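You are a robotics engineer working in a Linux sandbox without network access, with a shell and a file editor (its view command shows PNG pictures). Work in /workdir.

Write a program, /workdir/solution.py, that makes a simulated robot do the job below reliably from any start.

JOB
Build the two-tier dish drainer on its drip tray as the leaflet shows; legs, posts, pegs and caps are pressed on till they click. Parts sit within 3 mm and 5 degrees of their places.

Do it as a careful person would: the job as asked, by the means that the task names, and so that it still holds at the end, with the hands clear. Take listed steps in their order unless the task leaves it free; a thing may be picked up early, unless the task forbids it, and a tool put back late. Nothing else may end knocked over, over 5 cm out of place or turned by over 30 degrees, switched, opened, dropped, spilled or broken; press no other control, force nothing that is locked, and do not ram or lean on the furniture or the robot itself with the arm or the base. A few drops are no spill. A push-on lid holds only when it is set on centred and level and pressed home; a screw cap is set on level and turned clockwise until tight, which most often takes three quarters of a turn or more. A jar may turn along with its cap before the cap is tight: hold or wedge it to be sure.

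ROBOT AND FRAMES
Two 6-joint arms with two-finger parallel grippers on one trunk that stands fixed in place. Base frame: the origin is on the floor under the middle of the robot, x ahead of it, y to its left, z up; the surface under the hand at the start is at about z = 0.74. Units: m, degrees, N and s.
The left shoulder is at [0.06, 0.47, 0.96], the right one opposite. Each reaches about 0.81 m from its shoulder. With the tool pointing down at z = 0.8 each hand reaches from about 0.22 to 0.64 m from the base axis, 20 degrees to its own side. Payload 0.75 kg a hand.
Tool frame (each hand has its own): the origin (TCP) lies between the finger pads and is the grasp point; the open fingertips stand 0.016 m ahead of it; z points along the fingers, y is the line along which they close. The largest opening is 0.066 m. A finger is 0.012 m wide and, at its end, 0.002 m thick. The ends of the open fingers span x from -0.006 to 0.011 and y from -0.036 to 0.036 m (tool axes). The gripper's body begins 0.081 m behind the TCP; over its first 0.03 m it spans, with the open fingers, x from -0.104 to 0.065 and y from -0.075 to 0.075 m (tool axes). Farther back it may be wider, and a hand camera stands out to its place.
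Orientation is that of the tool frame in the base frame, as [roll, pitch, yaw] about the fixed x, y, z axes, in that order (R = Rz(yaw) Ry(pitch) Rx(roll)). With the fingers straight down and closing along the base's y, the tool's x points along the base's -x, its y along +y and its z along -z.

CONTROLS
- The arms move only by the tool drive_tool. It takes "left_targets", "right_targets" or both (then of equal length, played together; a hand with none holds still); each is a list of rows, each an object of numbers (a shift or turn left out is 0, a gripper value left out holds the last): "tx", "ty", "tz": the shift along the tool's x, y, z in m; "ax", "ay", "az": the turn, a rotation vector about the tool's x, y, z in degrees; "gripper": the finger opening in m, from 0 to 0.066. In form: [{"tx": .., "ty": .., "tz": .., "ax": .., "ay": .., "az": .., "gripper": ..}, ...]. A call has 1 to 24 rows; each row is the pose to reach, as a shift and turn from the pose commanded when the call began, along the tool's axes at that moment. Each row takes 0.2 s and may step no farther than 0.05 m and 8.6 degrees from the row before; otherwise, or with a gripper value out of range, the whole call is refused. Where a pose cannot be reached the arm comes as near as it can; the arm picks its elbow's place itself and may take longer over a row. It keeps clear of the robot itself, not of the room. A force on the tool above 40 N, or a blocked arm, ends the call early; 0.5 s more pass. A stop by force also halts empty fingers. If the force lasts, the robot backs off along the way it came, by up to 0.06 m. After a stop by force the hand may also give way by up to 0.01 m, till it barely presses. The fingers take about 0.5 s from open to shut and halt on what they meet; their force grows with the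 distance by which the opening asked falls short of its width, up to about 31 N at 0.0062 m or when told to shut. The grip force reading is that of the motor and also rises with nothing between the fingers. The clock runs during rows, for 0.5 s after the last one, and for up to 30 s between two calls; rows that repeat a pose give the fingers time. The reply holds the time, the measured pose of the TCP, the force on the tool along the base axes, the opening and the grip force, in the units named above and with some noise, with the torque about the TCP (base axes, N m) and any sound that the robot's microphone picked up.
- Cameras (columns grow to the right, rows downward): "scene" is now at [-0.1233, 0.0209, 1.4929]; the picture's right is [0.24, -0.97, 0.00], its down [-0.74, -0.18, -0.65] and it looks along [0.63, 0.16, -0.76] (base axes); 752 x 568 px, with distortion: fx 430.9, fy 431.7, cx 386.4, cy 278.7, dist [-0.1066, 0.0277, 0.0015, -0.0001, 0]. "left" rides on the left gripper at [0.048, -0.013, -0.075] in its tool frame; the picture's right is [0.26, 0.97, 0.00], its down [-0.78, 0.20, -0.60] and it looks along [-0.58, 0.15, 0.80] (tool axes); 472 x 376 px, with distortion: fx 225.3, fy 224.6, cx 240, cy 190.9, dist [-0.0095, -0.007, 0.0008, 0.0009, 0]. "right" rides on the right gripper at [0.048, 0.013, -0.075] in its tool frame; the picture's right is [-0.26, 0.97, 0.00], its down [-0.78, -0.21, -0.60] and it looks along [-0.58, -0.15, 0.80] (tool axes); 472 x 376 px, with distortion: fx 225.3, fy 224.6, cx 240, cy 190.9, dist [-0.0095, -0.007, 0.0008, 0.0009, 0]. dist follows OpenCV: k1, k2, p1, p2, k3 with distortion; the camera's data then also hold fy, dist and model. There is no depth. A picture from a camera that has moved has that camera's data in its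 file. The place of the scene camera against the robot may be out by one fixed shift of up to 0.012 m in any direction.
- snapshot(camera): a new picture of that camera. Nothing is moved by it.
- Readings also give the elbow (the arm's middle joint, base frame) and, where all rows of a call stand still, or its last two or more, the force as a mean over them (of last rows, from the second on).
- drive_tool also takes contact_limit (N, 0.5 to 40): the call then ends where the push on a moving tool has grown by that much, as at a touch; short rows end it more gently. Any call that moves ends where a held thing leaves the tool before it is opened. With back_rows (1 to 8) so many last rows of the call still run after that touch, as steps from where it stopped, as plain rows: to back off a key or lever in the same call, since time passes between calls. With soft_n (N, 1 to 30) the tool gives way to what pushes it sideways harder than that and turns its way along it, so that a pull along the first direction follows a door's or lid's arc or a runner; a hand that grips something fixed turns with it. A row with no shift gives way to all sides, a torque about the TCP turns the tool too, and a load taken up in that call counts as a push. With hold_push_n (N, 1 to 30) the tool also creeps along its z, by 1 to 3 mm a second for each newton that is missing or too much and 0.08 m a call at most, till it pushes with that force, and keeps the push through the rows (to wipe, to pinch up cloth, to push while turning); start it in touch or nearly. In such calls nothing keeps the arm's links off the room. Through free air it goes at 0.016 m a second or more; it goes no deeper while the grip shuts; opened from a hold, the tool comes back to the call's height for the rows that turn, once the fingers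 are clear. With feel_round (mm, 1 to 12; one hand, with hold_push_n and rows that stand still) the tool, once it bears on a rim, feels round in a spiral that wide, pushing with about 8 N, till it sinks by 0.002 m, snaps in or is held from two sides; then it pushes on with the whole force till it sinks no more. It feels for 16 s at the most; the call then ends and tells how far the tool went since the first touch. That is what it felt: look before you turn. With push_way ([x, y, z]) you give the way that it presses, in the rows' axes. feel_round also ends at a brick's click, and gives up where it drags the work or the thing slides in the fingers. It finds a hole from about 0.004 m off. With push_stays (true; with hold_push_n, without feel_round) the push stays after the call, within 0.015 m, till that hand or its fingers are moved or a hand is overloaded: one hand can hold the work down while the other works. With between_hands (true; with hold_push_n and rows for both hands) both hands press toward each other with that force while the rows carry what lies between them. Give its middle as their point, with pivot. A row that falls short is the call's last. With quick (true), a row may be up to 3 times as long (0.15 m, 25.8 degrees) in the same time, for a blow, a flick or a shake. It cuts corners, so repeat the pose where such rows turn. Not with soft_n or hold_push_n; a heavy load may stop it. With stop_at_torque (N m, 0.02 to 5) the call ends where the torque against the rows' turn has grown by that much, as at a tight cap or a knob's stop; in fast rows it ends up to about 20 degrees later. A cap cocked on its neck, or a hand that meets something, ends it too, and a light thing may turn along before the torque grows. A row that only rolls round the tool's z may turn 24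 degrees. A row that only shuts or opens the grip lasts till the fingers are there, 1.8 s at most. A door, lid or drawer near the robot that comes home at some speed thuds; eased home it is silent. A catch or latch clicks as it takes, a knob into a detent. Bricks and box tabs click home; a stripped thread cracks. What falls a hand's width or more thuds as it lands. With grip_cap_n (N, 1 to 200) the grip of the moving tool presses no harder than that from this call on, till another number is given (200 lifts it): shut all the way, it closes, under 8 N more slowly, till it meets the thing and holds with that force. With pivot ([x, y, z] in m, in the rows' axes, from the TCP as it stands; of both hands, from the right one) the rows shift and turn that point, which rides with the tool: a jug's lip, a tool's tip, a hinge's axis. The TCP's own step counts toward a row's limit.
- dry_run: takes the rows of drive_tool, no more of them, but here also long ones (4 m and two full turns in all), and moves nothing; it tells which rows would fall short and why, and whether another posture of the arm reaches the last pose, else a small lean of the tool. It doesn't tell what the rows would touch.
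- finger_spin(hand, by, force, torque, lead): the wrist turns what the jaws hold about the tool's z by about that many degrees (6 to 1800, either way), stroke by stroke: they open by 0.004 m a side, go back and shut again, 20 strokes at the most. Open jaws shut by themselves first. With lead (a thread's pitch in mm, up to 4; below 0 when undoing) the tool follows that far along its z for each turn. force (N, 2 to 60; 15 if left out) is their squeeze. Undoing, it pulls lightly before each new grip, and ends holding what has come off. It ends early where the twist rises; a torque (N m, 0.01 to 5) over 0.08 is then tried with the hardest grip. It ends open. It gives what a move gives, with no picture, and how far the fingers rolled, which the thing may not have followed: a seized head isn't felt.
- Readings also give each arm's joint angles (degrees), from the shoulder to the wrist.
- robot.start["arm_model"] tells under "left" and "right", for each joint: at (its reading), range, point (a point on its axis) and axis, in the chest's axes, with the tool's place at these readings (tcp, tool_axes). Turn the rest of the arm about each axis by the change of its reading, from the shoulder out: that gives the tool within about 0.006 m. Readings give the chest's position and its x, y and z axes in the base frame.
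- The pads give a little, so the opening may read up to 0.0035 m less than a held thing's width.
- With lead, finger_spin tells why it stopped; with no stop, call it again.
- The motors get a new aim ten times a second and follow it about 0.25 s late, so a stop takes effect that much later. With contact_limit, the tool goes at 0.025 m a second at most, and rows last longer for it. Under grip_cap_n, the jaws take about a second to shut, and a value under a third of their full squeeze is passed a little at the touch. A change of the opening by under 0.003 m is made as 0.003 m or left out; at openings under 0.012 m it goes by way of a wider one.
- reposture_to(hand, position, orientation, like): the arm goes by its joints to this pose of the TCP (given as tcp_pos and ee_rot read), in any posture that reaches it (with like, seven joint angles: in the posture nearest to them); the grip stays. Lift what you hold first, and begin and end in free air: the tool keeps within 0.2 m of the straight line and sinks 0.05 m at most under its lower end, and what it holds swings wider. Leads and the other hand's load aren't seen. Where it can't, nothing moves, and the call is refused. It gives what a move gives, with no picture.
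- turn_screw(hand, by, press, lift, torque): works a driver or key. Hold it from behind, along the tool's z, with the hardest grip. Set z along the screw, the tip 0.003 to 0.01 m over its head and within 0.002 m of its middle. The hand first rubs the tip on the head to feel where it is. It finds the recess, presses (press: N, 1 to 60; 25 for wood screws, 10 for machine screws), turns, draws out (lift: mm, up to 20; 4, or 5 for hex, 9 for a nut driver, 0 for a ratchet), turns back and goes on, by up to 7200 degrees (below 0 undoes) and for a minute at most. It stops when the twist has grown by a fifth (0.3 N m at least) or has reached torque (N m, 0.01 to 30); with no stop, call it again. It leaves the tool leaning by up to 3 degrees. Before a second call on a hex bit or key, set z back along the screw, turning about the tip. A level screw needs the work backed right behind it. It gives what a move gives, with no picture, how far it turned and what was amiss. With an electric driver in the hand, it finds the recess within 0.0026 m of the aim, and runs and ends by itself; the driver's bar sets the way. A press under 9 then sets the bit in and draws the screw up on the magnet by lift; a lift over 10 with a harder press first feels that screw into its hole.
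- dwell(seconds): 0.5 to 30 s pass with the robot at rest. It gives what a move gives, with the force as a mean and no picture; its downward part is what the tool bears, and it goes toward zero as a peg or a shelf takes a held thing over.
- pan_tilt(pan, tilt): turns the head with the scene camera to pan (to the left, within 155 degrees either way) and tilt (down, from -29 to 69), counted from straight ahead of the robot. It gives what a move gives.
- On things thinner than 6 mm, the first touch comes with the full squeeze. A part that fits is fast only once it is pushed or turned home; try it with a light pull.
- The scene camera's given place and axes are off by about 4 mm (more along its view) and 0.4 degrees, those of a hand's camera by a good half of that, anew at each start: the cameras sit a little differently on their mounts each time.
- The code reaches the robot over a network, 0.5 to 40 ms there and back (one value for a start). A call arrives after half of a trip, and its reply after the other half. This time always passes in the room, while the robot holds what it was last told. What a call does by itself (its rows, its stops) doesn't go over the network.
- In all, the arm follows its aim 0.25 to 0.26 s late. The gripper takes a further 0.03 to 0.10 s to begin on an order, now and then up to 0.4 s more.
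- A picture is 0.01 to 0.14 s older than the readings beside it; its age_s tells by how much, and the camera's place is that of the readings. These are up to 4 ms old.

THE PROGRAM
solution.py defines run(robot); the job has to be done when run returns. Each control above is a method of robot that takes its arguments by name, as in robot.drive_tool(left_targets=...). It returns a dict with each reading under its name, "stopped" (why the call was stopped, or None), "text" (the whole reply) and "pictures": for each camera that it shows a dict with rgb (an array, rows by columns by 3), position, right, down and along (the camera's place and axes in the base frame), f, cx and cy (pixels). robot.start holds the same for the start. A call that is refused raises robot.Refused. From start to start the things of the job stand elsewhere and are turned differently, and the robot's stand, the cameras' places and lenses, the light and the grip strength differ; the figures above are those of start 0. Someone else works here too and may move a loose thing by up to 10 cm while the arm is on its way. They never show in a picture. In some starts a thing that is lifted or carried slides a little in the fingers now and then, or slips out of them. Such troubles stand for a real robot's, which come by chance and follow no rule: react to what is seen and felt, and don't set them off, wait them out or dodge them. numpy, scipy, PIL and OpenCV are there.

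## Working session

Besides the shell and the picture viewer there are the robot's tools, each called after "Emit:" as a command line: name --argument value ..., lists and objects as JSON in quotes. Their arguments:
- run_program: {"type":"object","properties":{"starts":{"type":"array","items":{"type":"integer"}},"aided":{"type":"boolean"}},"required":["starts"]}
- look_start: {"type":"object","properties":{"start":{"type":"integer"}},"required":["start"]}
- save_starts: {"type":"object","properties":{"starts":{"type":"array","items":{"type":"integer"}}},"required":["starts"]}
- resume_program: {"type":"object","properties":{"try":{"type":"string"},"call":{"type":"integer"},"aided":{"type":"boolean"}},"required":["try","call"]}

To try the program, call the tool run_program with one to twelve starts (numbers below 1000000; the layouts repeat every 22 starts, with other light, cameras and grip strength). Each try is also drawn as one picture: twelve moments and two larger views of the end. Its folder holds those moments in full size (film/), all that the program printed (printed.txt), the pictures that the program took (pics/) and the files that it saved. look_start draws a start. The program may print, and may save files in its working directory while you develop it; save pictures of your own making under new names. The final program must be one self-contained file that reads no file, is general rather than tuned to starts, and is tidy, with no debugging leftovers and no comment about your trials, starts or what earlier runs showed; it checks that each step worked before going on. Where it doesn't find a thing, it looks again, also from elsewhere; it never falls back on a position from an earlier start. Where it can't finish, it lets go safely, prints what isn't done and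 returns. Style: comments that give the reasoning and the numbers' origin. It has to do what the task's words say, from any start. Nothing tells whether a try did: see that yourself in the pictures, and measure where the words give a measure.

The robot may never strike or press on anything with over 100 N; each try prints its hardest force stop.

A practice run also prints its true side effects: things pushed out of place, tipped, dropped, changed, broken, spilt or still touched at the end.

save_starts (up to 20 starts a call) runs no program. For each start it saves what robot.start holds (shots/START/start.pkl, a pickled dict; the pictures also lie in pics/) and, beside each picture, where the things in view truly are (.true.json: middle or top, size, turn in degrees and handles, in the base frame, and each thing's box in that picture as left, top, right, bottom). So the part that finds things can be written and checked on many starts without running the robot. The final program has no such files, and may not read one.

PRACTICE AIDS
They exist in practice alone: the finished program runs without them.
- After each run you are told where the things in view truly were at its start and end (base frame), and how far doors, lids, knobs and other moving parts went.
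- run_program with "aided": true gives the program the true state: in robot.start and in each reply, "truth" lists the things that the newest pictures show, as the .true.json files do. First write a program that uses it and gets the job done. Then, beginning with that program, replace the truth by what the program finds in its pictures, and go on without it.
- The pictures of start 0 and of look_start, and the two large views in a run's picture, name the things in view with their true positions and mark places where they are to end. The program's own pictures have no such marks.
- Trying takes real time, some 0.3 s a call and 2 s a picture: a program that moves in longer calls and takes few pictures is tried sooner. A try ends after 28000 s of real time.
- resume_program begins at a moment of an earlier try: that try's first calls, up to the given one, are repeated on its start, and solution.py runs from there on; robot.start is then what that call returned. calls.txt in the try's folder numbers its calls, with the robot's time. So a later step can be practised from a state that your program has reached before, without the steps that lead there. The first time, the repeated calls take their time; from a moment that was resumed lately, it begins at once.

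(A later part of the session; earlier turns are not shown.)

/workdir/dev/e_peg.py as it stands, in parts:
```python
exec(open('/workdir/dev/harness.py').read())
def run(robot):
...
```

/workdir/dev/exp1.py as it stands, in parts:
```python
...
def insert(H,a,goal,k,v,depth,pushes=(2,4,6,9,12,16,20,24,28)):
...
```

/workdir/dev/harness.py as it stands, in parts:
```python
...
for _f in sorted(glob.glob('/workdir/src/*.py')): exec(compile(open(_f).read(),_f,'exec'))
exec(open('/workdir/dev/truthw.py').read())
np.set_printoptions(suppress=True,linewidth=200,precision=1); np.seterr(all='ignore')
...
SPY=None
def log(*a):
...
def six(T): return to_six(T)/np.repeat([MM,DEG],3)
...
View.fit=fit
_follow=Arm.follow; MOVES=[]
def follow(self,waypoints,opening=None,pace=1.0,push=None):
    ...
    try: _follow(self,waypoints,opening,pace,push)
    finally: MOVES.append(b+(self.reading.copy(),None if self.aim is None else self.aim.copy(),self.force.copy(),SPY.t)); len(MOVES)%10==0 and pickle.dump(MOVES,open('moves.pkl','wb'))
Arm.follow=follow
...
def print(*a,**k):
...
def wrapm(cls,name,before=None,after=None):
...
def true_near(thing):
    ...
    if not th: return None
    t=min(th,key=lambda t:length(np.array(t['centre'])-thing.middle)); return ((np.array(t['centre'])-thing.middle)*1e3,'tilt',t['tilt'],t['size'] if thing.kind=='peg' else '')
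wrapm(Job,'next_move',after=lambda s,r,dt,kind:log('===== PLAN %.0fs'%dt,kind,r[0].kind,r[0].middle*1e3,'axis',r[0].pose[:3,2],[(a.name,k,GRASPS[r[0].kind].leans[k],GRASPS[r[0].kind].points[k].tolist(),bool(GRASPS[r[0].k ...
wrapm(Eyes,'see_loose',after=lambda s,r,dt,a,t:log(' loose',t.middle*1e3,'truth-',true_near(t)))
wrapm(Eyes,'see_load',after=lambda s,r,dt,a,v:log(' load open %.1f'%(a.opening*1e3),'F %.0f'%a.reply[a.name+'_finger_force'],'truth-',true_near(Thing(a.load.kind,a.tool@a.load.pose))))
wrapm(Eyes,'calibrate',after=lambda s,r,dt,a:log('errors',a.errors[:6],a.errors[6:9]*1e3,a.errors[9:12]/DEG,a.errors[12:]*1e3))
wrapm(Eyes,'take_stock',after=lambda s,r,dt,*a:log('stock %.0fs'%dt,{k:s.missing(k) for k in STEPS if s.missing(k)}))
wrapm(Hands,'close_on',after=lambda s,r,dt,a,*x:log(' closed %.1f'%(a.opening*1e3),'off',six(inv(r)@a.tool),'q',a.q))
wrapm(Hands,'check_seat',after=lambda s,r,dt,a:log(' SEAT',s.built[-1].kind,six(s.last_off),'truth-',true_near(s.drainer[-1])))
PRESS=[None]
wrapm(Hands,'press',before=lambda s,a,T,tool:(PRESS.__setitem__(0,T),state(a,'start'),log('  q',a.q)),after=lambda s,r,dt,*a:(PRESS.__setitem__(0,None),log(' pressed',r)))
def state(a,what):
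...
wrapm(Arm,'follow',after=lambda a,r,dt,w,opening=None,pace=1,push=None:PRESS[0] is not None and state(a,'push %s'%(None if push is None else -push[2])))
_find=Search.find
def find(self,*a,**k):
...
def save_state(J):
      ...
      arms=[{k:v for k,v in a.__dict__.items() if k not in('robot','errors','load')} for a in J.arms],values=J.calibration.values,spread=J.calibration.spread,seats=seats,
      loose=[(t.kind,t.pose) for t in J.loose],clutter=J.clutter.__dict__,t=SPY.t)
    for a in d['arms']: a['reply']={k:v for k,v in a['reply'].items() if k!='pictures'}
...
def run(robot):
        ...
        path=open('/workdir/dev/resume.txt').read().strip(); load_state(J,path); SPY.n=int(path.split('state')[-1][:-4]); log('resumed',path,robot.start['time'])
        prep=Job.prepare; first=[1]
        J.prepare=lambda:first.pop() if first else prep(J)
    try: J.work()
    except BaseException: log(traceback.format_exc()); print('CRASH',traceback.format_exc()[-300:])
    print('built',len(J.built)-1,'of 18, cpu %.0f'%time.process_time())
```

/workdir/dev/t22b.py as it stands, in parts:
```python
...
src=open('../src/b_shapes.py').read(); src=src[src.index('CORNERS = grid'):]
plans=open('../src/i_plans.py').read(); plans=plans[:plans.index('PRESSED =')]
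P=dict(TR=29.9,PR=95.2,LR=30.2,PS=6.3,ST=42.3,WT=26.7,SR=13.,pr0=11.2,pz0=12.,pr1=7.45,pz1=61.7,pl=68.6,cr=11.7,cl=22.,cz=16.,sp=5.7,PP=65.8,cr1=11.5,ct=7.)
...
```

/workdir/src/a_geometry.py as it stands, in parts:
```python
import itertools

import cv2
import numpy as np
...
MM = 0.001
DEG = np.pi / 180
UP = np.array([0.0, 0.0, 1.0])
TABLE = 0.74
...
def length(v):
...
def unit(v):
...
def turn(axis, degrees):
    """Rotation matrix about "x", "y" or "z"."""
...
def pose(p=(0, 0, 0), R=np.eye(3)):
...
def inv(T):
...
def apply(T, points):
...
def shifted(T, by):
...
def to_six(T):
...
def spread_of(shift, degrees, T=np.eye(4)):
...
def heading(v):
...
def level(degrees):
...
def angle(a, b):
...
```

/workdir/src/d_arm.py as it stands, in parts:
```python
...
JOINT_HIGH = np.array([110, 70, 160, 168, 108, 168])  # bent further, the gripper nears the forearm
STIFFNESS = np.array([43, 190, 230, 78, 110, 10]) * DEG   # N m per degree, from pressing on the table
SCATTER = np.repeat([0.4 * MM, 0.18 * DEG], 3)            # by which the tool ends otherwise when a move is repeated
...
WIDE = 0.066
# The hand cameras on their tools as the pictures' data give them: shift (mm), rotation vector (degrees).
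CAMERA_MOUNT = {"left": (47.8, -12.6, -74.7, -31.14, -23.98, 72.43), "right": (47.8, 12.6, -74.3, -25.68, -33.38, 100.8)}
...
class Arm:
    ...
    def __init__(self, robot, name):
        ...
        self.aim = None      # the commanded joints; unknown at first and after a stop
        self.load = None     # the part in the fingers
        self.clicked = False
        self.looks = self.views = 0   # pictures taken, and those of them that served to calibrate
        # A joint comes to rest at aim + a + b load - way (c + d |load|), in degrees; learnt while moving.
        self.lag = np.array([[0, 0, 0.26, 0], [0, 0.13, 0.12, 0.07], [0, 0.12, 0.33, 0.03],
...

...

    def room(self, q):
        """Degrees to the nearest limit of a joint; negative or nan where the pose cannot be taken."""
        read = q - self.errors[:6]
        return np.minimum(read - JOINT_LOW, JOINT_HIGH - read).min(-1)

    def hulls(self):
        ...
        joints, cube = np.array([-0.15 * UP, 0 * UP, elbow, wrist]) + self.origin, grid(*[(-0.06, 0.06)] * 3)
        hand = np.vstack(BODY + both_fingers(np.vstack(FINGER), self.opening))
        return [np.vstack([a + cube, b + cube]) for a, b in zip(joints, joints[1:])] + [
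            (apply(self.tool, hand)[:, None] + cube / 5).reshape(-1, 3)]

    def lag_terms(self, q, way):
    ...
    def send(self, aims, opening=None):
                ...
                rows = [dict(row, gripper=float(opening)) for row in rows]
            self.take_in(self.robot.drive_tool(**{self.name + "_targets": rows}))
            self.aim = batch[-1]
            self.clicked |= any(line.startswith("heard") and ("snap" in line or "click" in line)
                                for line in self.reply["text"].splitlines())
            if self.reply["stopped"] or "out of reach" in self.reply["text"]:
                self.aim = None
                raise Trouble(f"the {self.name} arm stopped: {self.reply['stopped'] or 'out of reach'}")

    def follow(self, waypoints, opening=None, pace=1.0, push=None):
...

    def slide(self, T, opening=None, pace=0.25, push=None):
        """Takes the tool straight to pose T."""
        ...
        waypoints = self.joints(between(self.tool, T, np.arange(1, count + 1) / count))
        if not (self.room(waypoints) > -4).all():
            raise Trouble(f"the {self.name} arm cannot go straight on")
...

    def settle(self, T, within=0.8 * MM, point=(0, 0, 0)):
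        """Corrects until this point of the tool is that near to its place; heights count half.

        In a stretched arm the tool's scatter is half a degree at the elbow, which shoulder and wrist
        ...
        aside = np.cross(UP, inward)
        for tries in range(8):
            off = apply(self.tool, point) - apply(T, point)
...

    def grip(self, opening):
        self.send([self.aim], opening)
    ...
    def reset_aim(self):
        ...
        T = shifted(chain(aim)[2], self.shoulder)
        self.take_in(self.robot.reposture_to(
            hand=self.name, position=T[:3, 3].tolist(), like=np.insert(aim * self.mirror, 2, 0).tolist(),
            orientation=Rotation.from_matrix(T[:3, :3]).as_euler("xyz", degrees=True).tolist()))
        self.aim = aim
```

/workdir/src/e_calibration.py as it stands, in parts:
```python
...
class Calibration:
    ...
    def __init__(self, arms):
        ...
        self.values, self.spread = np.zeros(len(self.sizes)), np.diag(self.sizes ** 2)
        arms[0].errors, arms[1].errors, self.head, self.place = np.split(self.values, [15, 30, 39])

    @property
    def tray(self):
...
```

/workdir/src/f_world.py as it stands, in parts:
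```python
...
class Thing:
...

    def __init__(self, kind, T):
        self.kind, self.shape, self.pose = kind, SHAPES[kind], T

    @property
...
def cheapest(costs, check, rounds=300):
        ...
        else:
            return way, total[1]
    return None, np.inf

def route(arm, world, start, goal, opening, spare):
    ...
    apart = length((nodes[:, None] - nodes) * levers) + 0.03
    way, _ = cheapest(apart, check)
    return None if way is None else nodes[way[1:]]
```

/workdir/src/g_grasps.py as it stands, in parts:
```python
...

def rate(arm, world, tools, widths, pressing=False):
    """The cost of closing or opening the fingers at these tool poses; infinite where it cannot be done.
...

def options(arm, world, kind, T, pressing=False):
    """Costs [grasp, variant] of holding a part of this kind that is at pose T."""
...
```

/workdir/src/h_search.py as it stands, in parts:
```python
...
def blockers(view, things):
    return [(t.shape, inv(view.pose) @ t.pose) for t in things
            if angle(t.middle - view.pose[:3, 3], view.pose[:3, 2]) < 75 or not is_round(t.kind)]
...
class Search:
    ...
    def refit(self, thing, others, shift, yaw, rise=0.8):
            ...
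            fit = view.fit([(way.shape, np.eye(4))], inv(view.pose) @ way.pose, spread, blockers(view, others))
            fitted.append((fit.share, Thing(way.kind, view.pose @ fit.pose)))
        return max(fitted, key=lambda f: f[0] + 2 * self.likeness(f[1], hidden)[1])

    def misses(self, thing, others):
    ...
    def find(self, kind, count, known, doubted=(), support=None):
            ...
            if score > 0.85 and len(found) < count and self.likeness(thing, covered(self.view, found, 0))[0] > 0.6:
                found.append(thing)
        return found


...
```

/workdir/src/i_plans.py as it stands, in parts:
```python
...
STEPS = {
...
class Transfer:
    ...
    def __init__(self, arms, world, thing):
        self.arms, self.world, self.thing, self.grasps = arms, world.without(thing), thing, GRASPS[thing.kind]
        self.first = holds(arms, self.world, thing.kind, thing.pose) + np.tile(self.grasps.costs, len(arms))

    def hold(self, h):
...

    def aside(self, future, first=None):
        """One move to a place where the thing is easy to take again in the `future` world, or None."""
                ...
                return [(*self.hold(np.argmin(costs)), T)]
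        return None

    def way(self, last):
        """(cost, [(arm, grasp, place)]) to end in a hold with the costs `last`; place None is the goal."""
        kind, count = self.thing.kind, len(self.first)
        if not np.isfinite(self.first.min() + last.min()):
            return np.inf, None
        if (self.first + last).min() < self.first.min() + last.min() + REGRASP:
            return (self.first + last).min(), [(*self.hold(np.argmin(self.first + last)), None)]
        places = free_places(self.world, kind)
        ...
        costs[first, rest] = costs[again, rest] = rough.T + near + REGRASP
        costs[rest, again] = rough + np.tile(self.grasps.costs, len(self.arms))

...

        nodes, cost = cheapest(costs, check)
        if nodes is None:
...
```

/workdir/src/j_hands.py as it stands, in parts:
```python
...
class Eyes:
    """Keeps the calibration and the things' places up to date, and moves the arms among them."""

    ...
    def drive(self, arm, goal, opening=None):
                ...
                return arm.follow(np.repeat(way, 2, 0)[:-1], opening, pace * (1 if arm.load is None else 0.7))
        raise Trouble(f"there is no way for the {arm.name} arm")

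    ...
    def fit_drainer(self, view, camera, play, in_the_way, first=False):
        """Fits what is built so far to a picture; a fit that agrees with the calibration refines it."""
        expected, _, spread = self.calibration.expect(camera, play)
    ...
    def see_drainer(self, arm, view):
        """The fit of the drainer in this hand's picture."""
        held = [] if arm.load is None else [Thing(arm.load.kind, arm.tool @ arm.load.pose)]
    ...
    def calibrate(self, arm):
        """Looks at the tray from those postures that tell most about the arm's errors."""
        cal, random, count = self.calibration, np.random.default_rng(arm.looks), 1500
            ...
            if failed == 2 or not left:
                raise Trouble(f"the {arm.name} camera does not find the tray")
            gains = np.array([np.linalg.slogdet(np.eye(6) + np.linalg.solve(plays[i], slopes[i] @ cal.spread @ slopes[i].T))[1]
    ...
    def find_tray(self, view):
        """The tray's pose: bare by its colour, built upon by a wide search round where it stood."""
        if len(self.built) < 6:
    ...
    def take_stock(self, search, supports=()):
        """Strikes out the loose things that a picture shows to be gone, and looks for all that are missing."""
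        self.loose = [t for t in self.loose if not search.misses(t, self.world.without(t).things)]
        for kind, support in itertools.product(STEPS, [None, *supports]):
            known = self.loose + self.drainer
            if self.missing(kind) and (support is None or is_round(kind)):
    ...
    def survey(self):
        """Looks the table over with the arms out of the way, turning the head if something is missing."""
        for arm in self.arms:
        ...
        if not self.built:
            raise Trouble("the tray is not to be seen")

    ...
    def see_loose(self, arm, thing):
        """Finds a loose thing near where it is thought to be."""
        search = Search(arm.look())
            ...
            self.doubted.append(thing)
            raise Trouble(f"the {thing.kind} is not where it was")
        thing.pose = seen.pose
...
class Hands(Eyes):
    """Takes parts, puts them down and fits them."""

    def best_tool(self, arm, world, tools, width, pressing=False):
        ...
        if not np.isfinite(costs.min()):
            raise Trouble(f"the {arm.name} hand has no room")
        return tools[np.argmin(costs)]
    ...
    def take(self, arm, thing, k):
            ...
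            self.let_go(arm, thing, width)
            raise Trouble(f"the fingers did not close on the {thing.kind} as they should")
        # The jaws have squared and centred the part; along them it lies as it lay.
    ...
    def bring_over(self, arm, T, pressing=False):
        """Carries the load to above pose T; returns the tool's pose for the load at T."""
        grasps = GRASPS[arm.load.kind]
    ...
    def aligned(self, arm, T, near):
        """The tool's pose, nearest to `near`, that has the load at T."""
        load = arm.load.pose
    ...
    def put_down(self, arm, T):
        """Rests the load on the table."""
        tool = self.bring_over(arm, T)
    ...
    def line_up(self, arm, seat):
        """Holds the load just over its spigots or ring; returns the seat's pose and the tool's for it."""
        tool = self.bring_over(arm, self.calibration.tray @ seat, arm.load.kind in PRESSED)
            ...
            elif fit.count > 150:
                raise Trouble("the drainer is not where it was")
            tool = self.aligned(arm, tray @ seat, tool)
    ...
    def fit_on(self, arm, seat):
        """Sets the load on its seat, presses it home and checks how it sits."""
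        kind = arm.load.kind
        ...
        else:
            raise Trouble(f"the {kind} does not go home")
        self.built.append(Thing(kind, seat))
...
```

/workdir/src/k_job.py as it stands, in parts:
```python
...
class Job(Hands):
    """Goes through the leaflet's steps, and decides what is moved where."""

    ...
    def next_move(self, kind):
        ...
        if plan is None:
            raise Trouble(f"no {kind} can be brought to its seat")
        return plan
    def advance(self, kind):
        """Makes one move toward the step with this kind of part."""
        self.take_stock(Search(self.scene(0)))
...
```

```bash
cd /workdir/runs; for d in 018_start70 018_start74 018_start83 020_start66 020_start69 020_start72 020_start74 020_start76; do echo -n "$d: "; grep "fit.* tray" $d/log.txt | head -18 | awk '{printf "%s ",$7}'; echo; done; awk '$2>895 && $2<931' 020_start66/log.txt | grep -v "  fit" | cut -c1-260
```

```text
018_start70: 0.71 0.72 0.72 0.78 0.66 0.64 0.68 0.79 0.67 0.72 0.73 0.69 0.70 0.73 0.68 0.72 0.72 0.73 
018_start74: 0.73 0.77 0.74 0.82 0.79 0.85 0.70 0.70 0.55 0.67 0.39 0.73 0.64 0.47 0.25 0.22 0.73 0.20 
018_start83: 0.70 0.70 0.65 0.60 0.77 0.62 0.64 0.67 0.65 0.63 0.60 0.62 0.71 0.65 0.61 0.70 0.70 
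020_start66: 0.72 0.65 0.70 0.68 0.76 0.71 0.68 0.70 0.66 0.74 0.72 0.66 0.71 0.72 0.74 0.72 0.73 0.73 
020_start69: 0.73 0.74 0.74 0.66 0.71 0.64 0.73 0.70 0.73 0.72 0.71 0.79 0.82 0.67 0.68 0.73 0.72 
020_start72: 0.71 0.66 0.71 0.63 0.75 0.72 0.70 0.66 0.69 0.63 0.63 0.72 0.66 0.74 0.70 0.71 0.71 0.68 
020_start74: 0.72 0.78 0.75 0.82 0.81 0.84 0.69 0.79 0.59 0.65 0.67 0.59 0.65 0.63 0.73 0.66 0.72 0.72 
020_start76: 0.72 0.66 0.69 0.62 0.74 0.71 0.72 0.74 0.69 0.66 0.70 0.60 0.63 0.71 0.71 0.72 0.72 0.74 
509  902.3  loose [ 570.3 -329.3  749.2] truth- None
512  906.9  closed 20.2 off [-0.2  0.2 -0.2  0.   0.1  0.1] q [ 27.8  50.8  76.2 -43.   59.1 111.8]
514  908.8  load open 20.2 F 34 truth- None
517  915.5  load open 20.2 F 33 truth- None
520  918.9  load open 20.2 F 32 truth- None
521  920.8    start at [ 0.2  0.3 14.7] axis [-0.1 -0.3] F [-4.  -5.   1.3] open 20.2
521  920.8   q [ 48.5  63.5  22.5  34.1  47.2 135.2]
522  922.1    push None at [-0.6  0.2 13.7] axis [ 0.2 -0.1] F [1.7 0.6 1.6] open 20.2
523  924.0    push 3.0 at [-0.5  0.1 10.2] axis [0.3 0.1] F [-0.3 -2.   7.5] open 20.1
524  925.5    push 6.0 at [-1.   0.5  8.9] axis [0.5 0.1] F [-2.9 -4.4 13.9] open 20.1
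525  926.9    [drive_tool] None | heard: snap
525  926.9    push 9.0 at [-0.7  0.6  5.6] axis [0.3 0.5] F [-3.1 -4.3 14.1] open 20.1
526  928.2    push -0.0 at [-0.6  0.3  5.9] axis [0.1 0.5] F [-3.4 -3.  -0.4] open 20.2
526  928.2  pressed True
527  929.1 PRINT the right arm cannot go straight on
```

```bash
cd /workdir; python3 - <<'E'
def edit(p,*pairs):
    s=open(p).read()
    for a,b in pairs:
        if isinstance(a,tuple):
            i=s.index(a[0]); j=s.index(a[1],i) if a[1] else len(s); s=s[:i]+b+s[j:]
        else:
            assert a in s,(p,a); s=s.replace(a,b)
    open(p,'w').write(s)
open('dev/edit.py','w').write('''def edit(p,*pairs):
    p='/workdir/'+p; s=open(p).read()
    for a,b in pairs:
        if isinstance(a,tuple):
            i=s.index(a[0]); j=s.index(a[1],i) if a[1] else len(s); s=s[:i]+b+s[j:]
        else:
            assert a in s,(p,a); s=s.replace(a,b)
    open(p,'w').write(s)
''')
edit('src/a_geometry.py',("import itertools\n","import itertools\nfrom collections import defaultdict\n"))
edit('src/d_arm.py',
("STIFFNESS =","JOINT_GIVE = np.array([3, 0.4, 3, 3, 3, 3])           # what is left beyond these; the shoulder's limit is its stop\nSTIFFNESS ="),
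("        self.clicked = False\n","        self.clicked = False\n        self.mishaps = defaultdict(float)   # for each kind of part, what its grasps cost more for having failed\n"),
('''    def room(self, q):
        """Degrees to the nearest limit of a joint; negative or nan where the pose cannot be taken."""
        read = q - self.errors[:6]
        return np.minimum(read - JOINT_LOW, JOINT_HIGH - read).min(-1)
''','''    def room(self, q, give=0):
        """Degrees to the nearest limit of a joint; negative or nan where the pose cannot be taken."""
        read = q - self.errors[:6]
        return (np.minimum(read - JOINT_LOW, JOINT_HIGH - read) + give * JOINT_GIVE).min(-1)
'''),
('''        hand = np.vstack(BODY + both_fingers(np.vstack(FINGER), self.opening))
''','''        hand = np.vstack(BODY + both_fingers(np.vstack(FINGER), self.opening))
        if self.load is not None:
            hand = np.vstack([hand, apply(self.load.pose, self.load.shape.corners)])
'''),
('''            self.take_in(self.robot.drive_tool(**{self.name + "_targets": rows}))
            self.aim = batch[-1]
''','''            held = self.opening
            self.take_in(self.robot.drive_tool(**{self.name + "_targets": rows}))
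            self.aim = batch[-1]
'''),
('''            if self.reply["stopped"] or "out of reach" in self.reply["text"]:
                self.aim = None
                raise Trouble(f"the {self.name} arm stopped: {self.reply['stopped'] or 'out of reach'}")
''','''            stopped = self.reply["stopped"] or "out of reach" in self.reply["text"] and "out of reach"
            if stopped:
                self.aim = None
            if self.load is not None and (self.opening < 0.5 * held or "left the tool" in str(stopped)):
                lost, self.load = self.load, None
                raise Trouble(f"the {lost.kind} slipped out of the {self.name} hand")
            if stopped:
                raise Trouble(f"the {self.name} arm stopped: {stopped}")
'''),
("        if not (self.room(waypoints) > -4).all():","        if not (self.room(waypoints, 2) > 0).all():"),
('''        """Corrects until this point of the tool is that near to its place; heights count half.
''','''        """Corrects until this point of the tool is about that near to its place; returns how far it is off.
'''),
(("        for tries in range(8):","    def grip("),'''        for tries in range(6):
            off = apply(self.tool, point) - apply(T, point)
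            twist = length(to_six(inv(T) @ self.tool)[3:]) / DEG
            if max(length(off * (1, 1, 0.5)) / within, twist / 0.7) < 1 + 0.15 * tries or tries == 5:
                return length(off)
            across = np.sign(off @ aside) * (abs(off @ aside) > 0.5 * MM)   # so that the waist slides too
            back = shifted(T, 2.5 * MM * (inward + UP) + 2 * MM * across * aside)
            self.slide(T, via=[back, back])

    def raised(self, T, by):
        """Pose T raised by so much, or by as much of it as the joints allow."""
        poses = shifted(T, np.linspace(0, by, 9)[:, None] * UP)
        return poses[int(np.cumprod(self.room(self.joints(poses[1:]), 1) > 0).sum())]

'''),
(("    def slide(self","    def settle("),'''    def slide(self, T, pace=0.25, push=None, via=()):
        """Takes the tool straight to pose T."""
        count = int(length(T[:3, 3] - self.tool[:3, 3]) / 0.02) + 1
        waypoints = self.joints(np.array([*via, *between(self.tool, T, np.arange(1, count + 1) / count)]))
        if not (self.room(waypoints, 3) > 0).all():
            raise Trouble(f"the {self.name} arm cannot go straight on")
        self.follow(waypoints, None, pace, push)

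'''),
(("        self.take_in(self.robot.reposture_to(",None),'''        try:
            self.take_in(self.robot.reposture_to(
                hand=self.name, position=T[:3, 3].tolist(), like=np.insert(aim * self.mirror, 2, 0).tolist(),
                orientation=Rotation.from_matrix(T[:3, :3]).as_euler("xyz", degrees=True).tolist()))
            self.aim = aim
        except self.robot.Refused:   # too near to something; after a stop, the measured pose is the commanded one
            self.aim, self.unsure = self.reading, True
'''),
)
edit('src/d_arm.py',("            self.aim = aim\n        except","            self.aim, self.unsure = aim, False\n        except"),
("        self.load = None     # the part","        self.unsure = True   # whether that is a guess\n        self.load = None     # the part"))
edit('src/f_world.py',
('''    def __init__(self, kind, T):
        self.kind, self.shape, self.pose = kind, SHAPES[kind], T
''','''    def __init__(self, kind, T, lead=0.0):
        self.kind, self.shape, self.pose = kind, SHAPES[kind], T
        self.lead = lead   # the evidence so far that it lies this way round, and not end for end
'''))
edit('src/h_search.py',
('''            fitted.append((fit.share, Thing(way.kind, view.pose @ fit.pose)))
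        return max(fitted, key=lambda f: f[0] + 2 * self.likeness(f[1], hidden)[1])
''','''            seen = Thing(way.kind, view.pose @ fit.pose)
            fitted.append((fit.share + 2 * self.likeness(seen, hidden)[1] + way.lead, fit.share, seen))
        score, share, seen = max(fitted, key=lambda f: f[0])
        seen.lead = score - min(f[0] for f in fitted)
        return share, seen
'''),
("                found.append(thing)\n","                found.append(Thing(kind, thing.pose))\n"))
edit('src/g_grasps.py',
(("def rate(arm","def options("),'''def rate(arm, world, tools, widths, pressing=False, give=0):
    """The cost of closing or opening the fingers at these tool poses; infinite where it cannot be done.

    Without a world, only the table and the arm's reach count. A plan is made without `give` and
    carried out with it, since a close look shifts things by a millimetre or two.
    """
    openings = np.broadcast_to(np.minimum(widths + CLEAR, WIDE), len(tools))
    least = 12 * (over_table(tools, openings) + give * 3 * MM)   # the table's height is well known
    costs, chosen = np.full(len(tools), np.inf), np.nonzero(least > 0)[0]
    q = arm.joints(shifted(tools[chosen], np.array([0, 0.4, 1.1])[:, None, None] * HOVER * UP))
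    room = arm.room(q, give).min(0)
    if pressing:   # the shoulder's aim must be able to go on beyond the seat
        room = np.minimum(room, JOINT_HIGH[1] - 3 + give - q[0, :, 1] + arm.errors[1])
    chosen, q, room = chosen[room > 0], q[:, room > 0], room[room > 0]
    least = np.minimum(least[chosen], 0.02)
    for opening, postures in itertools.product(np.unique(openings), q if world else ()):
        left = (least > 0) & (openings[chosen] == opening)
        if left.any():
            slack = world.slack(arm, postures[left], opening, table=False) + give * 2 * MM
            least[left] = np.minimum(least[left], slack)
    costs[chosen] = np.where(least > 0, 4 / (room + 1) + 6 * MM / (np.abs(least) + 1.5 * MM), np.inf)
    return costs


'''))
edit('src/i_plans.py',
('''        self.first = holds(arms, self.world, thing.kind, thing.pose) + np.tile(self.grasps.costs, len(arms))
''','''        self.own = np.concatenate([self.grasps.costs + arm.mishaps[thing.kind] for arm in arms])
        self.room = holds(arms, self.world, thing.kind, thing.pose)
        self.first = self.own + self.room
'''),
(("    def aside(","    def way("),'''    def aside(self, future, helps=lambda thing: True):
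        """One move to a place where the thing `helps` and is easy to take again in the `future` world, or None."""
        kind, own = self.thing.kind, np.tile(self.grasps.costs - self.grasps.costs.min(), len(self.arms))
        both = self.world.plus(t for t in future.without(self.thing).things if t not in self.world.things)
        rated = []
        for cost, T in free_places(both, kind) if np.isfinite(self.first.min()) else ():
            rough = holds(self.arms, None, kind, T)
            cost += length(T[:2, 3] - self.thing.pose[:2, 3]) + (self.first + rough).min() + (own + rough).min()
            rated.append((cost, T))
        for _, T in sorted(rated, key=lambda r: r[0])[:20]:
            costs = self.first + holds(self.arms, self.world, kind, T)
            if np.isfinite(costs.min()) and (own + holds(self.arms, both, kind, T)).min() < AWKWARD - 1:
                if helps(Thing(kind, T)):
                    return [(*self.hold(np.argmin(costs)), T)]
        return None

    def twist(self):
        """(arm, two tool poses in the thing's frame) that turn a lying thing toward a hand, or None.

        Far out the hand has to lean outward, and cannot take what lies across its way. Wide jaws
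        that close askew turn the thing some way, and the hand then turns it on by 25 degrees.
        """
        thing, best = self.thing, (np.inf, None)
        grasps = inv(pose(thing.middle)) @ thing.pose @ self.grasps.poses.reshape(-1, 4, 4)
        for arm, side, skew in itertools.product(self.arms, (1, -1), (20, 30, 40, 50, 60)):
            first, second = (pose(thing.middle, turn("z", side * by)) @ grasps for by in (skew, skew + 25))
            costs = rate(arm, self.world.plus([thing]), first, WIDE) + rate(arm, self.world, second, WIDE) + skew / 15
            i = np.argmin(costs)
            if costs[i] < best[0]:
                best = costs[i], (arm, inv(thing.pose) @ np.array([first[i], second[i]]))
        return best[1]

'''),
("        costs[rest, again] = rough + np.tile(self.grasps.costs, len(self.arms))","        costs[rest, again] = rough + self.own"))
E
cat > src/j_eyes.py <<'E'
# ---------------------------------------------------------------- looking and moving

class Eyes:
    """Keeps the calibration and the things' places up to date, and moves the arms among them."""

    def __init__(self, robot):
        self.robot, self.pan = robot, None
        self.arms = [Arm(robot, "left"), Arm(robot, "right")]
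        self.clutter = None
        self.forget()

    def forget(self):
        self.calibration = Calibration(self.arms)
        self.loose = []
        self.doubted = []   # what a closer look did not bear out
        self.built = []     # these count from the tray

    @property
    def drainer(self):
        return [Thing(part.kind, self.calibration.tray @ part.pose) for part in self.built]

    @property
    def world(self):
        return World(self.loose + self.drainer, self.clutter)

    def missing(self, kind):
        held = [arm.load for arm in self.arms if arm.load is not None]
        return len(STEPS[kind]) - sum(t.kind == kind for t in self.loose + self.built + held)

    def travel(self, arm, goal, opening=None):
        """Takes the arm to these joints, with the other one out of the way."""
        for other in self.arms:
            if other is not arm:
                self.park(other)
        self.drive(arm, goal, opening)

    def drive(self, arm, goal, opening=None):
        """The less room there is, the slower."""
        width = arm.opening if opening is None else max(opening, arm.opening)
        for spare, pace in ((0.022, 1.0), (0.010, 0.5), (0.003, 0.25)):
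            way = route(arm, self.world, arm.q, goal, width, spare)
            if way is not None:
                # The arm runs 0.25 s late and would cut corners, so it halts at each.
                return arm.follow(np.repeat(way, 2, 0)[:-1], opening, pace * (1 if arm.load is None else 0.7))
        raise Trouble(f"there is no way for the {arm.name} arm")

    def park(self, arm):
        """Out to the arm's own side, clear of the other arm and of the scene camera's view; a load stays over the table."""
        x, y, outward = (0.2, 0.66, 55) if arm.load is None else (0.4, 0.5, 5)
        goal = arm.joints(pose((x, y * arm.side, 1.05), turn("z", outward * arm.side) @ DOWN))
        if np.abs(arm.q - goal).max() > 8:
            self.drive(arm, goal)

    def viewpoints(self, arm, targets, random):
        """Safe postures from which the hand camera sees one of these points each, from 0.19 to 0.36 m."""
        count, outward = len(targets), heading(targets - arm.origin)
        R = (turn("z", outward + random.uniform(-75, 75, count)) @ turn("y", random.uniform(-55, 5, count))
             @ DOWN @ turn("z", random.uniform(-140, 140, count)))
        # The camera aims with the part of its picture that lies beside the fingers.
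        sight = arm.eye[:3, 3] + random.uniform(0.19, 0.36, (count, 1)) * unit((-0.35, 0.1 * arm.side, 1))
        q = arm.joints(pose(targets - (R @ sight[..., None])[..., 0], R))
        q = q[arm.room(q) > 8]
        return q[(self.world.slack(arm, q, WIDE, coarse=True) > 0.02) & (arm.tool_at(q)[:, 2, 3] > TABLE + 0.1)][:120]

    # ---- the drainer

    def fit_drainer(self, view, camera, play, in_the_way, tries=8):
        """Fits what is built so far to a picture; a fit that agrees with the calibration refines it."""
        expected, _, spread = self.calibration.expect(camera, play)
        fit = view.fit([(part.shape, part.pose) for part in self.built], expected, 2.25 * spread,
                       blockers(view, in_the_way), tries)
        # Right fits find 0.6 to 0.8 of the edges, wrong ones about 0.2.
        fit.good = fit.share > 0.45 and fit.count > 60 and self.calibration.surprise(camera, play, fit) < 45
        if fit.good:
            self.calibration.surprise(camera, play, fit, update=True)
            view.pose = camera()
        return fit

    def see_drainer(self, arm, view):
        """The fit of the drainer in this hand's picture."""
        held = [] if arm.load is None else [Thing(arm.load.kind, arm.tool @ arm.load.pose)]
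        return self.fit_drainer(view, lambda: arm.camera, self.calibration.play(arm.tool), self.loose + held,
                                40 if arm.views < 2 else 8)

    def calibrate(self, arm):
        """Looks at the tray from those postures that tell most about the arm's errors."""
        cal, random = self.calibration, np.random.default_rng(arm.looks)
        q = self.viewpoints(arm, apply(cal.tray, random.uniform(-1, 1, (1500, 3)) * (0.08, 0.03, 0)), random)
        slopes = [cal.slope(lambda: inv(arm.tool_at(r + arm.errors[:6]) @ arm.eye) @ cal.tray)[1] for r in q]
        plays = [cal.play(T) for T in arm.tool_at(q)]
        failed, left = 0, list(range(len(q)))
        while arm.views < VIEWS:
            if failed == 3 or not left:
                self.forget()   # the tray has been moved, or an earlier fit was wrong
                raise Trouble(f"the {arm.name} camera does not find the tray")
            gains = np.array([np.linalg.slogdet(np.eye(6) + np.linalg.solve(plays[i], slopes[i] @ cal.spread @ slopes[i].T))[1]
                              for i in left])
            # Until one picture has been fitted the hand may be centimetres off, so it stays high.
            merit = gains - np.abs(q[left] - arm.q).max(1) / 200 if arm.views else arm.tool_at(q[left])[:, 2, 3]
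            self.travel(arm, q[left.pop(np.argmax(merit))], WIDE)
            good = self.see_drainer(arm, arm.look()).good
            arm.views, failed = arm.views + good, failed + (not good)

    # ---- the table

    def scene(self, pan):
        """A picture of the scene camera, with the arms masked; the drainer is found in it anew."""
        if pan != self.pan:
            self.robot.pan_tilt(pan=pan, tilt=52)   # at this tilt it sees both edges of the table
            self.pan = pan
        view = View(self.robot.snapshot(camera="scene")["pictures"]["scene"])
        given, cal = view.pose, self.calibration
        view.pose = cal.scene_camera(given)
        for arm in self.arms:
            for hull in arm.hulls():
                view.cover(apply(inv(view.pose), hull))

        def fitted():
            return self.fit_drainer(view, lambda: cal.scene_camera(given), spread_of(0.7 * MM, 0.15), self.loose)

        fit = fitted() if self.built else None
        if fit is None or not fit.good and fit.count > 200:
            tray = self.find_tray(view)
            if tray is not None:
                self.built = self.built or [Thing("tray", np.eye(4))]
                cal.place[:] = *tray[:2, 3], heading(tray[:3, 0])
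                cal.loosen_tray(0.01, 2)
                fitted()
        return view

    def find_tray(self, view):
        """The tray's pose: bare by its colour, built upon by a wide search round where it stood."""
        if len(self.built) < 6:
            found = Search(view).find("tray", 1, [])
            return found[0].pose if found else None
        fit = view.fit([(part.shape, part.pose) for part in self.built], inv(view.pose) @ self.calibration.tray,
                       spread_of((0.04, 0.04, 0.001), (0.2, 0.2, 8)), tries=30)
        return view.pose @ fit.pose if fit.share > 0.5 else None

    def take_stock(self, search, fallen=False):
        """Strikes out the loose things that a picture shows to be gone, and looks for all that are missing.

        fallen: small parts are also looked for in the tray and on the tiers.
        """
        self.loose = [t for t in self.loose if not search.misses(t, self.world.without(t).things)]
        things = self.drainer
        for support, kind in itertools.product([None] + [t for t in things if fallen and t.kind in FLOORS], STEPS):
            if self.missing(kind) and (support is None or is_round(kind)):
                self.loose += search.find(kind, self.missing(kind), self.loose + things, self.doubted, support)

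    def survey(self):
        """Looks the table over with the arms out of the way, turning the head if something is missing."""
        for arm in self.arms:
            self.park(arm)
        searches = []
        for pan in (0, 25, -25):
            search = Search(self.scene(pan))
            if self.built:
                searches.append(search)
                self.take_stock(search)
                if len(self.built) == 1 and len(searches) == 1 and all(arm.load is None for arm in self.arms):
                    self.clutter = Clutter(search, self.loose + self.drainer)
                if not any(map(self.missing, STEPS)):
                    return
        if not searches:
            raise Trouble("the tray is not to be seen")
        self.take_stock(searches[0], fallen=True)

    def search_closely(self, looks):
        """Looks for what is missing with the hand cameras, first where the scene camera cannot see."""
        spots = grid(np.arange(0.24, 0.8, 0.02), np.arange(-0.7, 0.71, 0.02), [TABLE + 0.01])
        spots = spots[self.world.distance(spots) > 5 * MM]
        tops = [apply(t.pose, grid((-0.1, 0, 0.1), (-0.05, 0.05), [0.03])) for t in self.drainer if t.kind in FLOORS]
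        spots = np.vstack([spots] + tops)

        def in_sight(view, camera):
            seen = view.shows(apply(inv(camera), spots))
            for t in self.world.things:
                seen[seen] = ~t.shape.hides(apply(inv(t.pose), camera[:3, 3]), apply(inv(t.pose), spots[seen]), 3 * MM)
            return seen

        view, choices = self.scene(0), []
        worth = np.where(in_sight(view, view.pose), 1.0, 30.0)
        worth[-sum(map(len, tops)):] = 30.0
        for arm in self.arms:
            random = np.random.default_rng(arm.looks)
            arm.grip(WIDE)
            view = arm.look()
            for q in self.viewpoints(arm, random.choice(spots, 1500, p=worth / worth.sum()), random):
                camera = arm.tool_at(q) @ arm.eye
                choices.append((arm, q, in_sight(view, camera) & (length(spots - camera[:3, 3]) < 0.42)))
        for _ in range(looks):
            if not any(map(self.missing, STEPS)):
                break
            arm, q, seen = max(choices, key=lambda choice: worth @ choice[2])
            worth[seen] /= 10
            self.travel(arm, q)
            self.take_stock(Search(arm.look()), fallen=True)

    # ---- close looks

    def see_loose(self, arm, thing):
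        """Finds a loose thing near where it is thought to be."""
        search = Search(arm.look())
        # A post may stand on its board or beside it, and a fallen part lies on ribs or slats.
        exact = thing.kind != "post" and apply(thing.pose, thing.shape.corners)[:, 2].min() < TABLE + 3 * MM
        share, seen = search.refit(thing, self.world.without(thing).things, 5, 8, 0.8 if exact else 4)
        if share < 0.4 or search.misses(seen, []):
            self.loose.remove(thing)
            self.doubted.append(thing)
            raise Trouble(f"the {thing.kind} is not where it was")
        thing.pose, thing.lead = seen.pose, seen.lead

    def see_load(self, arm, view):
        """Finds the held part, and tells whether it did; between flat pads it is far surer across them than along."""
        load, fits = arm.load, []
        for slip in (1, 4):
            spread = about(load.pose, PAD, (2 * slip, 0.7, 2 * slip), (1.2 * slip ** 0.5, 3 * slip, 1.2 * slip ** 0.5))
            fits.append(view.fit([(load.shape, np.eye(4))], inv(arm.eye) @ load.pose, spread))
            if fits[0].share > 0.6:
                break
        fit = max(fits, key=lambda f: f.share + 0.05 * (f is fits[0]))
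        if fit.share > 0.35:
            load.pose = arm.eye @ fit.pose
        return fit.share > 0.35
E
git -C /workdir status >/dev/null 2>&1 || echo nogit
cat > src/k_hands.py <<'E'
# ---------------------------------------------------------------- handling

class Hands(Eyes):
    """Takes parts, puts them down and fits them."""

    def best_tool(self, arm, world, tools, width, pressing=False):
        costs = rate(arm, world, tools, width, pressing, give=1)
        costs += np.nan_to_num(np.abs(arm.joints(tools) - arm.q).max(1)) / 400
        if not np.isfinite(costs.min()):
            raise Trouble(f"the {arm.name} hand has no room")
        return tools[np.argmin(costs)]

    def clear_of(self, arm, tool, thing):
        """The tool raised until the fingertips are well above the thing."""
        return arm.raised(tool, max(apply(thing.pose, thing.shape.corners)[:, 2].max() + 0.03 - tool[2, 3], HOVER))

    def close_on(self, arm, thing, grasp, width):
        """Looks at a thing from above, and closes the fingers at the best of these poses in its frame."""
        for look in range(4):
            tool = self.best_tool(arm, self.world.without(thing), thing.pose @ grasp, width)
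            above = self.clear_of(arm, tool, thing)
            off = to_six(inv(above) @ arm.tool)
            if look and length(off[:3]) < 8 * MM and length(off[3:]) < 6 * DEG:
                break
            self.travel(arm, arm.joints(above), min(width + CLEAR, WIDE))
            self.see_loose(arm, thing)
        arm.settle(shifted(above, -0.008 * UP), 1.4 * MM)
        arm.slide(tool)
        if arm.settle(tool, 1.6 * MM) > 5 * MM:
            raise Trouble(f"the {arm.name} hand does not get down to the {thing.kind}")
        arm.grip(0)
        return tool

    def take(self, arm, thing, k):
        grasps = GRASPS[thing.kind]
        width = grasps.widths[k]
        tool = self.close_on(arm, thing, grasps.poses[k], width)
        if not max(width - 6 * MM, width / 2) < arm.opening < width + 4 * MM:
            self.let_go(arm, thing, width)
            raise Trouble(f"the fingers did not close on the {thing.kind} as they should")
        # The jaws have squared and centred the part; along them it lies as it lay.
        off = (apply(inv(arm.tool) @ tool, PAD) - PAD) * (1, 0, 1)
        arm.load, arm.source = Thing(thing.kind, shifted(inv(tool) @ thing.pose, off)), thing.pose
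        self.loose.remove(thing)
        arm.slide(arm.raised(arm.tool, HOVER))
        self.check_load(arm, arm.look())

    def check_load(self, arm, view):
        if not self.see_load(arm, view):
            raise Trouble(f"the {arm.load.kind} is not seen in the fingers")

    def let_go(self, arm, thing, width):
        arm.load = None
        arm.grip(min(width + CLEAR, WIDE))
        arm.slide(self.clear_of(arm, arm.tool, thing))

    def twist(self, arm, thing, tools):
        """Turns a lying thing where it lies; it has to be found anew afterwards."""
        self.close_on(arm, thing, tools[:1], WIDE)
        self.loose.remove(thing)
        arm.slide(shifted(thing.pose @ tools[1], 1 * MM * UP))
        self.let_go(arm, thing, arm.opening + CLEAR)

    def bring_over(self, arm, T, pressing=False):
        """Carries the load to above pose T; returns the tool's pose for the load at T."""
        tools = T @ GRASPS[arm.load.kind].spins @ inv(arm.load.pose)
        tool = self.best_tool(arm, self.world, tools, arm.opening + 1 * MM, pressing)
        self.travel(arm, arm.joints(shifted(tool, HOVER * UP)))
        return tool

    def aligned(self, arm, T, near):
        """The tool's pose, nearest to `near`, that has the load at T."""
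        load = arm.load.pose
        if is_round(arm.load.kind):
            R = swing(near[:3, :3] @ load[:3, 2], T[:3, 2]) @ near[:3, :3]
            return pose(T[:3, 3] - R @ load[:3, 3], R)
        return min(T @ GRASPS[arm.load.kind].spins @ inv(load), key=lambda tool: length(to_six(inv(near) @ tool)[3:]))

    def put_down(self, arm, T):
        """Rests the load on the table."""
        tool = self.bring_over(arm, T)
        self.see_load(arm, arm.look())
        tool = self.aligned(arm, T, tool)
        if over_table(tool[None], arm.opening + CLEAR)[0] < -4 * MM:
            raise Trouble(f"the {arm.load.kind} has shifted in the fingers")
        arm.slide(shifted(tool, 5 * MM * UP))
        arm.settle(shifted(tool, 4 * MM * UP), 2 * MM)
        arm.slide(tool, pace=0.12, push=-1.5 * UP)
        self.loose.append(Thing(arm.load.kind, shifted(T, (arm.tool[:3, 3] - tool[:3, 3]) * (1, 1, 0)), lead=0.4))
        self.let_go(arm, self.loose[-1], arm.opening + 1 * MM)

    def put_away(self, arm):
        """Finds a place for the load as it is held now, one from which it is easy to take again."""
        self.see_load(arm, arm.look())
        kind, world, width = arm.load.kind, self.world, arm.opening + 1 * MM
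        tools = GRASPS[kind].spins @ inv(arm.load.pose)
        places = [(cost + rate(arm, None, T @ tools, width).min(), T) for cost, T in free_places(world, kind)]
        rated = [(cost + rate(arm, world, T @ tools, width).min() + holds(self.arms, world, kind, T).min(), T)
                 for cost, T in sorted(places, key=lambda p: p[0])[:20]]
        self.put_down(arm, min(rated + [(1e3, arm.source)], key=lambda r: r[0])[1])

    # ---- fitting

    def line_up(self, arm, seat):
        """Holds the load just over its spigots or ring; returns the seat's pose and the tool's for it."""
        pressed = arm.load.kind in PRESSED
        tool = self.bring_over(arm, self.calibration.tray @ seat, pressed)
        tray = self.calibration.tray
        for height, within in ((ENTRY + 6 * MM, 2 * MM), (ENTRY + 2.5 * MM, 0.9 * MM)):
            view = arm.look()
            self.check_load(arm, view)
            if pressed and length(apply(inv(arm.load.pose), PAD)[:2]) > 6 * MM:
                raise Trouble(f"the {arm.load.kind} has slid too far in the fingers to be pressed")
            fit = self.see_drainer(arm, view)
            if fit.good:
                tray = view.pose @ fit.pose   # as this hand sees it here, which takes out the last errors
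            elif fit.count > 150:
                raise Trouble("the drainer is not where it was")
            tool = self.aligned(arm, tray @ seat, tool)
            if arm.tool[2, 3] > tool[2, 3] + height + 8 * MM:
                arm.slide(shifted(tool, height * UP))
            arm.settle(shifted(tool, height * UP), within, apply(inv(tool), (tray @ seat)[:3, 3]))
        return tray @ seat, tool

    def height(self, arm, T):
        """How far the load is above pose T; a tier by its highest corner."""
        points = np.zeros((1, 3)) if is_round(arm.load.kind) else np.c_[CORNERS * MM, np.zeros(4)]
        return apply(inv(T) @ arm.tool @ arm.load.pose, points)[:, 2].max()

    def push(self, arm, T, tool, force):
        """Pushes the load toward T. Aimed only a little ahead, the hand is not pulled sideways by the part."""
        ahead = arm.tool[2, 3] - np.clip(self.height(arm, T), 0, 4 * MM)
        arm.slide(shifted(tool, (ahead - tool[2, 3]) * UP), pace=0.15, push=-force * UP)
        if not arm.clicked:
            self.see_load(arm, arm.look())

    def feed(self, arm, T, tool):
        """Lowers the load onto its spigots; returns the tool's pose for which it went on, or None.

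        The chamfers catch it from about 1.7 mm off. If it lands on top, it is tried round about.
        """
        for offset in [np.zeros(3), *2 * MM * level(np.array([0, 180, 60, 240, 120, 300]))]:
            aim = shifted(tool, offset)
            if offset.any():
                arm.settle(shifted(aim, (ENTRY + 2.5 * MM) * UP), 1.2 * MM)
            arm.slide(shifted(aim, (ENTRY - 4 * MM) * UP), pace=0.12)
            for force in (2, 3.5):
                self.push(arm, T, aim, force)
                if self.height(arm, T) < ENTRY - 5 * MM:
                    return aim
            arm.slide(shifted(aim, (ENTRY + 3 * MM) * UP), pace=0.12)
        return None

    def press(self, arm, T, tool):
        """Pushes harder and harder; true if the load clicks or, where it is only set on, gets home."""
        pressed = arm.load.kind in PRESSED
        for force in (3, 3, 6, 9, 12, 16, 20, 25, 30) if pressed else (2, 3, 4, 6, 8):
            if arm.clicked if pressed else self.height(arm, T) < 1 * MM:
                break
            # A part can turn between the pads, and stays as it leans when it clicks: the hand sets it upright.
            lean = (arm.tool @ arm.load.pose)[:3, 2] * (1, 1, 0)
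            if pressed and length(lean) > 1.2 * DEG:
                tool = shifted(tool, -0.8 * lean * max(apply(inv(arm.load.pose), PAD)[2] - 6 * MM, 0))
            elif pressed and force == 3:
                continue
            self.push(arm, T, tool, force)
        arm.follow([arm.q], push=0 * UP)
        return arm.clicked if pressed else self.height(arm, T) < 4 * MM

    def fit_on(self, arm, seat):
        """Sets the load on its seat, presses it home and checks how it sits."""
        kind = arm.load.kind
        for _ in range(2):
            T, tool = self.line_up(arm, seat)
            arm.clicked = False
            entered = self.feed(arm, T, tool)
            if entered is not None and self.press(arm, T, entered):
                break
            arm.slide(arm.raised(tool, HOVER), pace=0.12)
        else:
            raise Trouble(f"the {kind} does not go home")
        self.built.append(Thing(kind, seat))
        self.calibration.loosen_tray(0.4 * MM, 0.1)   # the tray may have given way a little
        self.let_go(arm, Thing(kind, T), arm.opening + 1 * MM)
        self.check_seat(arm)

    def check_seat(self, arm):
        """Measures the last part against the drainer; one that is gone or sits badly counts as loose again."""
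        view, part = arm.look(), self.built.pop()
        thing = Thing(part.kind, self.calibration.tray @ part.pose)
        fit = view.fit([(part.shape, np.eye(4))], inv(view.pose) @ thing.pose,
                       spread_of((1.5 * MM, 1.5 * MM, 5 * MM), 2), blockers(view, self.drainer))
        seen = Thing(part.kind, view.pose @ fit.pose)
        if fit.share < 0.3 and fit.count > 30:
            raise Trouble(f"the {part.kind} has not stayed on its seat")
        # One sleeve on top of its spigot, or the cup on its ring, is 12 mm too high.
        if part.kind not in PRESSED and apply(inv(thing.pose) @ seen.pose, part.shape.corners * (1, 1, 0))[:, 2].max() > 5 * MM:
            self.loose.append(seen)
            raise Trouble(f"the {part.kind} does not sit right")
        self.built.append(part)
E
mv src/j_hands.py dev/old_j_hands.py; mv src/k_job.py dev/old_k_job.py
cat > src/l_job.py <<'E'
# ---------------------------------------------------------------- the job

MOVES, TROUBLES = 12, 30   # so many moves without a part being fitted, or troubles in all, end the work


class Job(Hands):
    """Goes through the leaflet's steps, and decides what is moved where."""

    def __init__(self, robot):
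        super().__init__(robot)
        self.prepared = set()   # the steps for which all that they would shut in has been fetched
        self.idle = 0           # moves since a part was last fitted

    def open_seats(self, kind):
        return [seat for seat in STEPS[kind] if not any(part.pose is seat for part in self.built)]

    def world_at(self, kind, filled=False):
        """The world as it will be when the step with this kind of part begins, or with its seats `filled`."""
        order = list(STEPS)
        earlier = order[:order.index(kind)]
        coming = [Thing(k, self.calibration.tray @ seat) for k in earlier + [kind] * filled for seat in self.open_seats(k)]
        return World([t for t in self.loose if t.kind not in earlier] + self.drainer + coming, self.clutter)

    def move(self, thing, moves, seat=None):
        """Makes the first of these moves; if it fails, grasps like that one cost more from then on."""
        arm, k, place = moves[0]
        try:
            self.take(arm, thing, k)
            if place is None:
                self.fit_on(arm, seat)
                self.idle = 0
            else:
                self.put_down(arm, place)
        except Trouble:
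            grasps = GRASPS[thing.kind]
            alike = (np.abs(grasps.leans - grasps.leans[k]) < 10) & (length(grasps.points - grasps.points[k]) < 10)
            arm.mishaps[thing.kind] += 0.8 * alike
            raise
        return True

    def turn_toward(self, transfer):
        """Turns a lying thing that no hand can take as it lies."""
        twist = transfer.twist() if abs(transfer.thing.pose[2, 2]) < 0.5 else None
        if twist is not None:
            self.twist(twist[0], transfer.thing, twist[1])
            self.survey()
        return twist is not None

    def fetch_early(self, kind):
        """Frees a part that is out of reach, or a later one that the drainer would shut in; false if none."""
        for thing in self.loose:
            future = self.world_at(thing.kind)
            if Transfer(self.arms, future, thing).first.min() - GRASPS[thing.kind].costs.min() < AWKWARD:
                continue
            transfer = Transfer(self.arms, self.world, thing)
            moves = transfer.aside(future) if thing.kind != kind else None
            if moves:
                return self.move(thing, moves)
            if not np.isfinite(transfer.first.min()) and self.turn_toward(transfer):
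                return True
        self.prepared.add(kind)
        return False

    def fit_next(self, kind):
        """Takes a part of this kind to a seat, or one move on the way there; false if there is no way."""
        world, tray = self.world, self.calibration.tray
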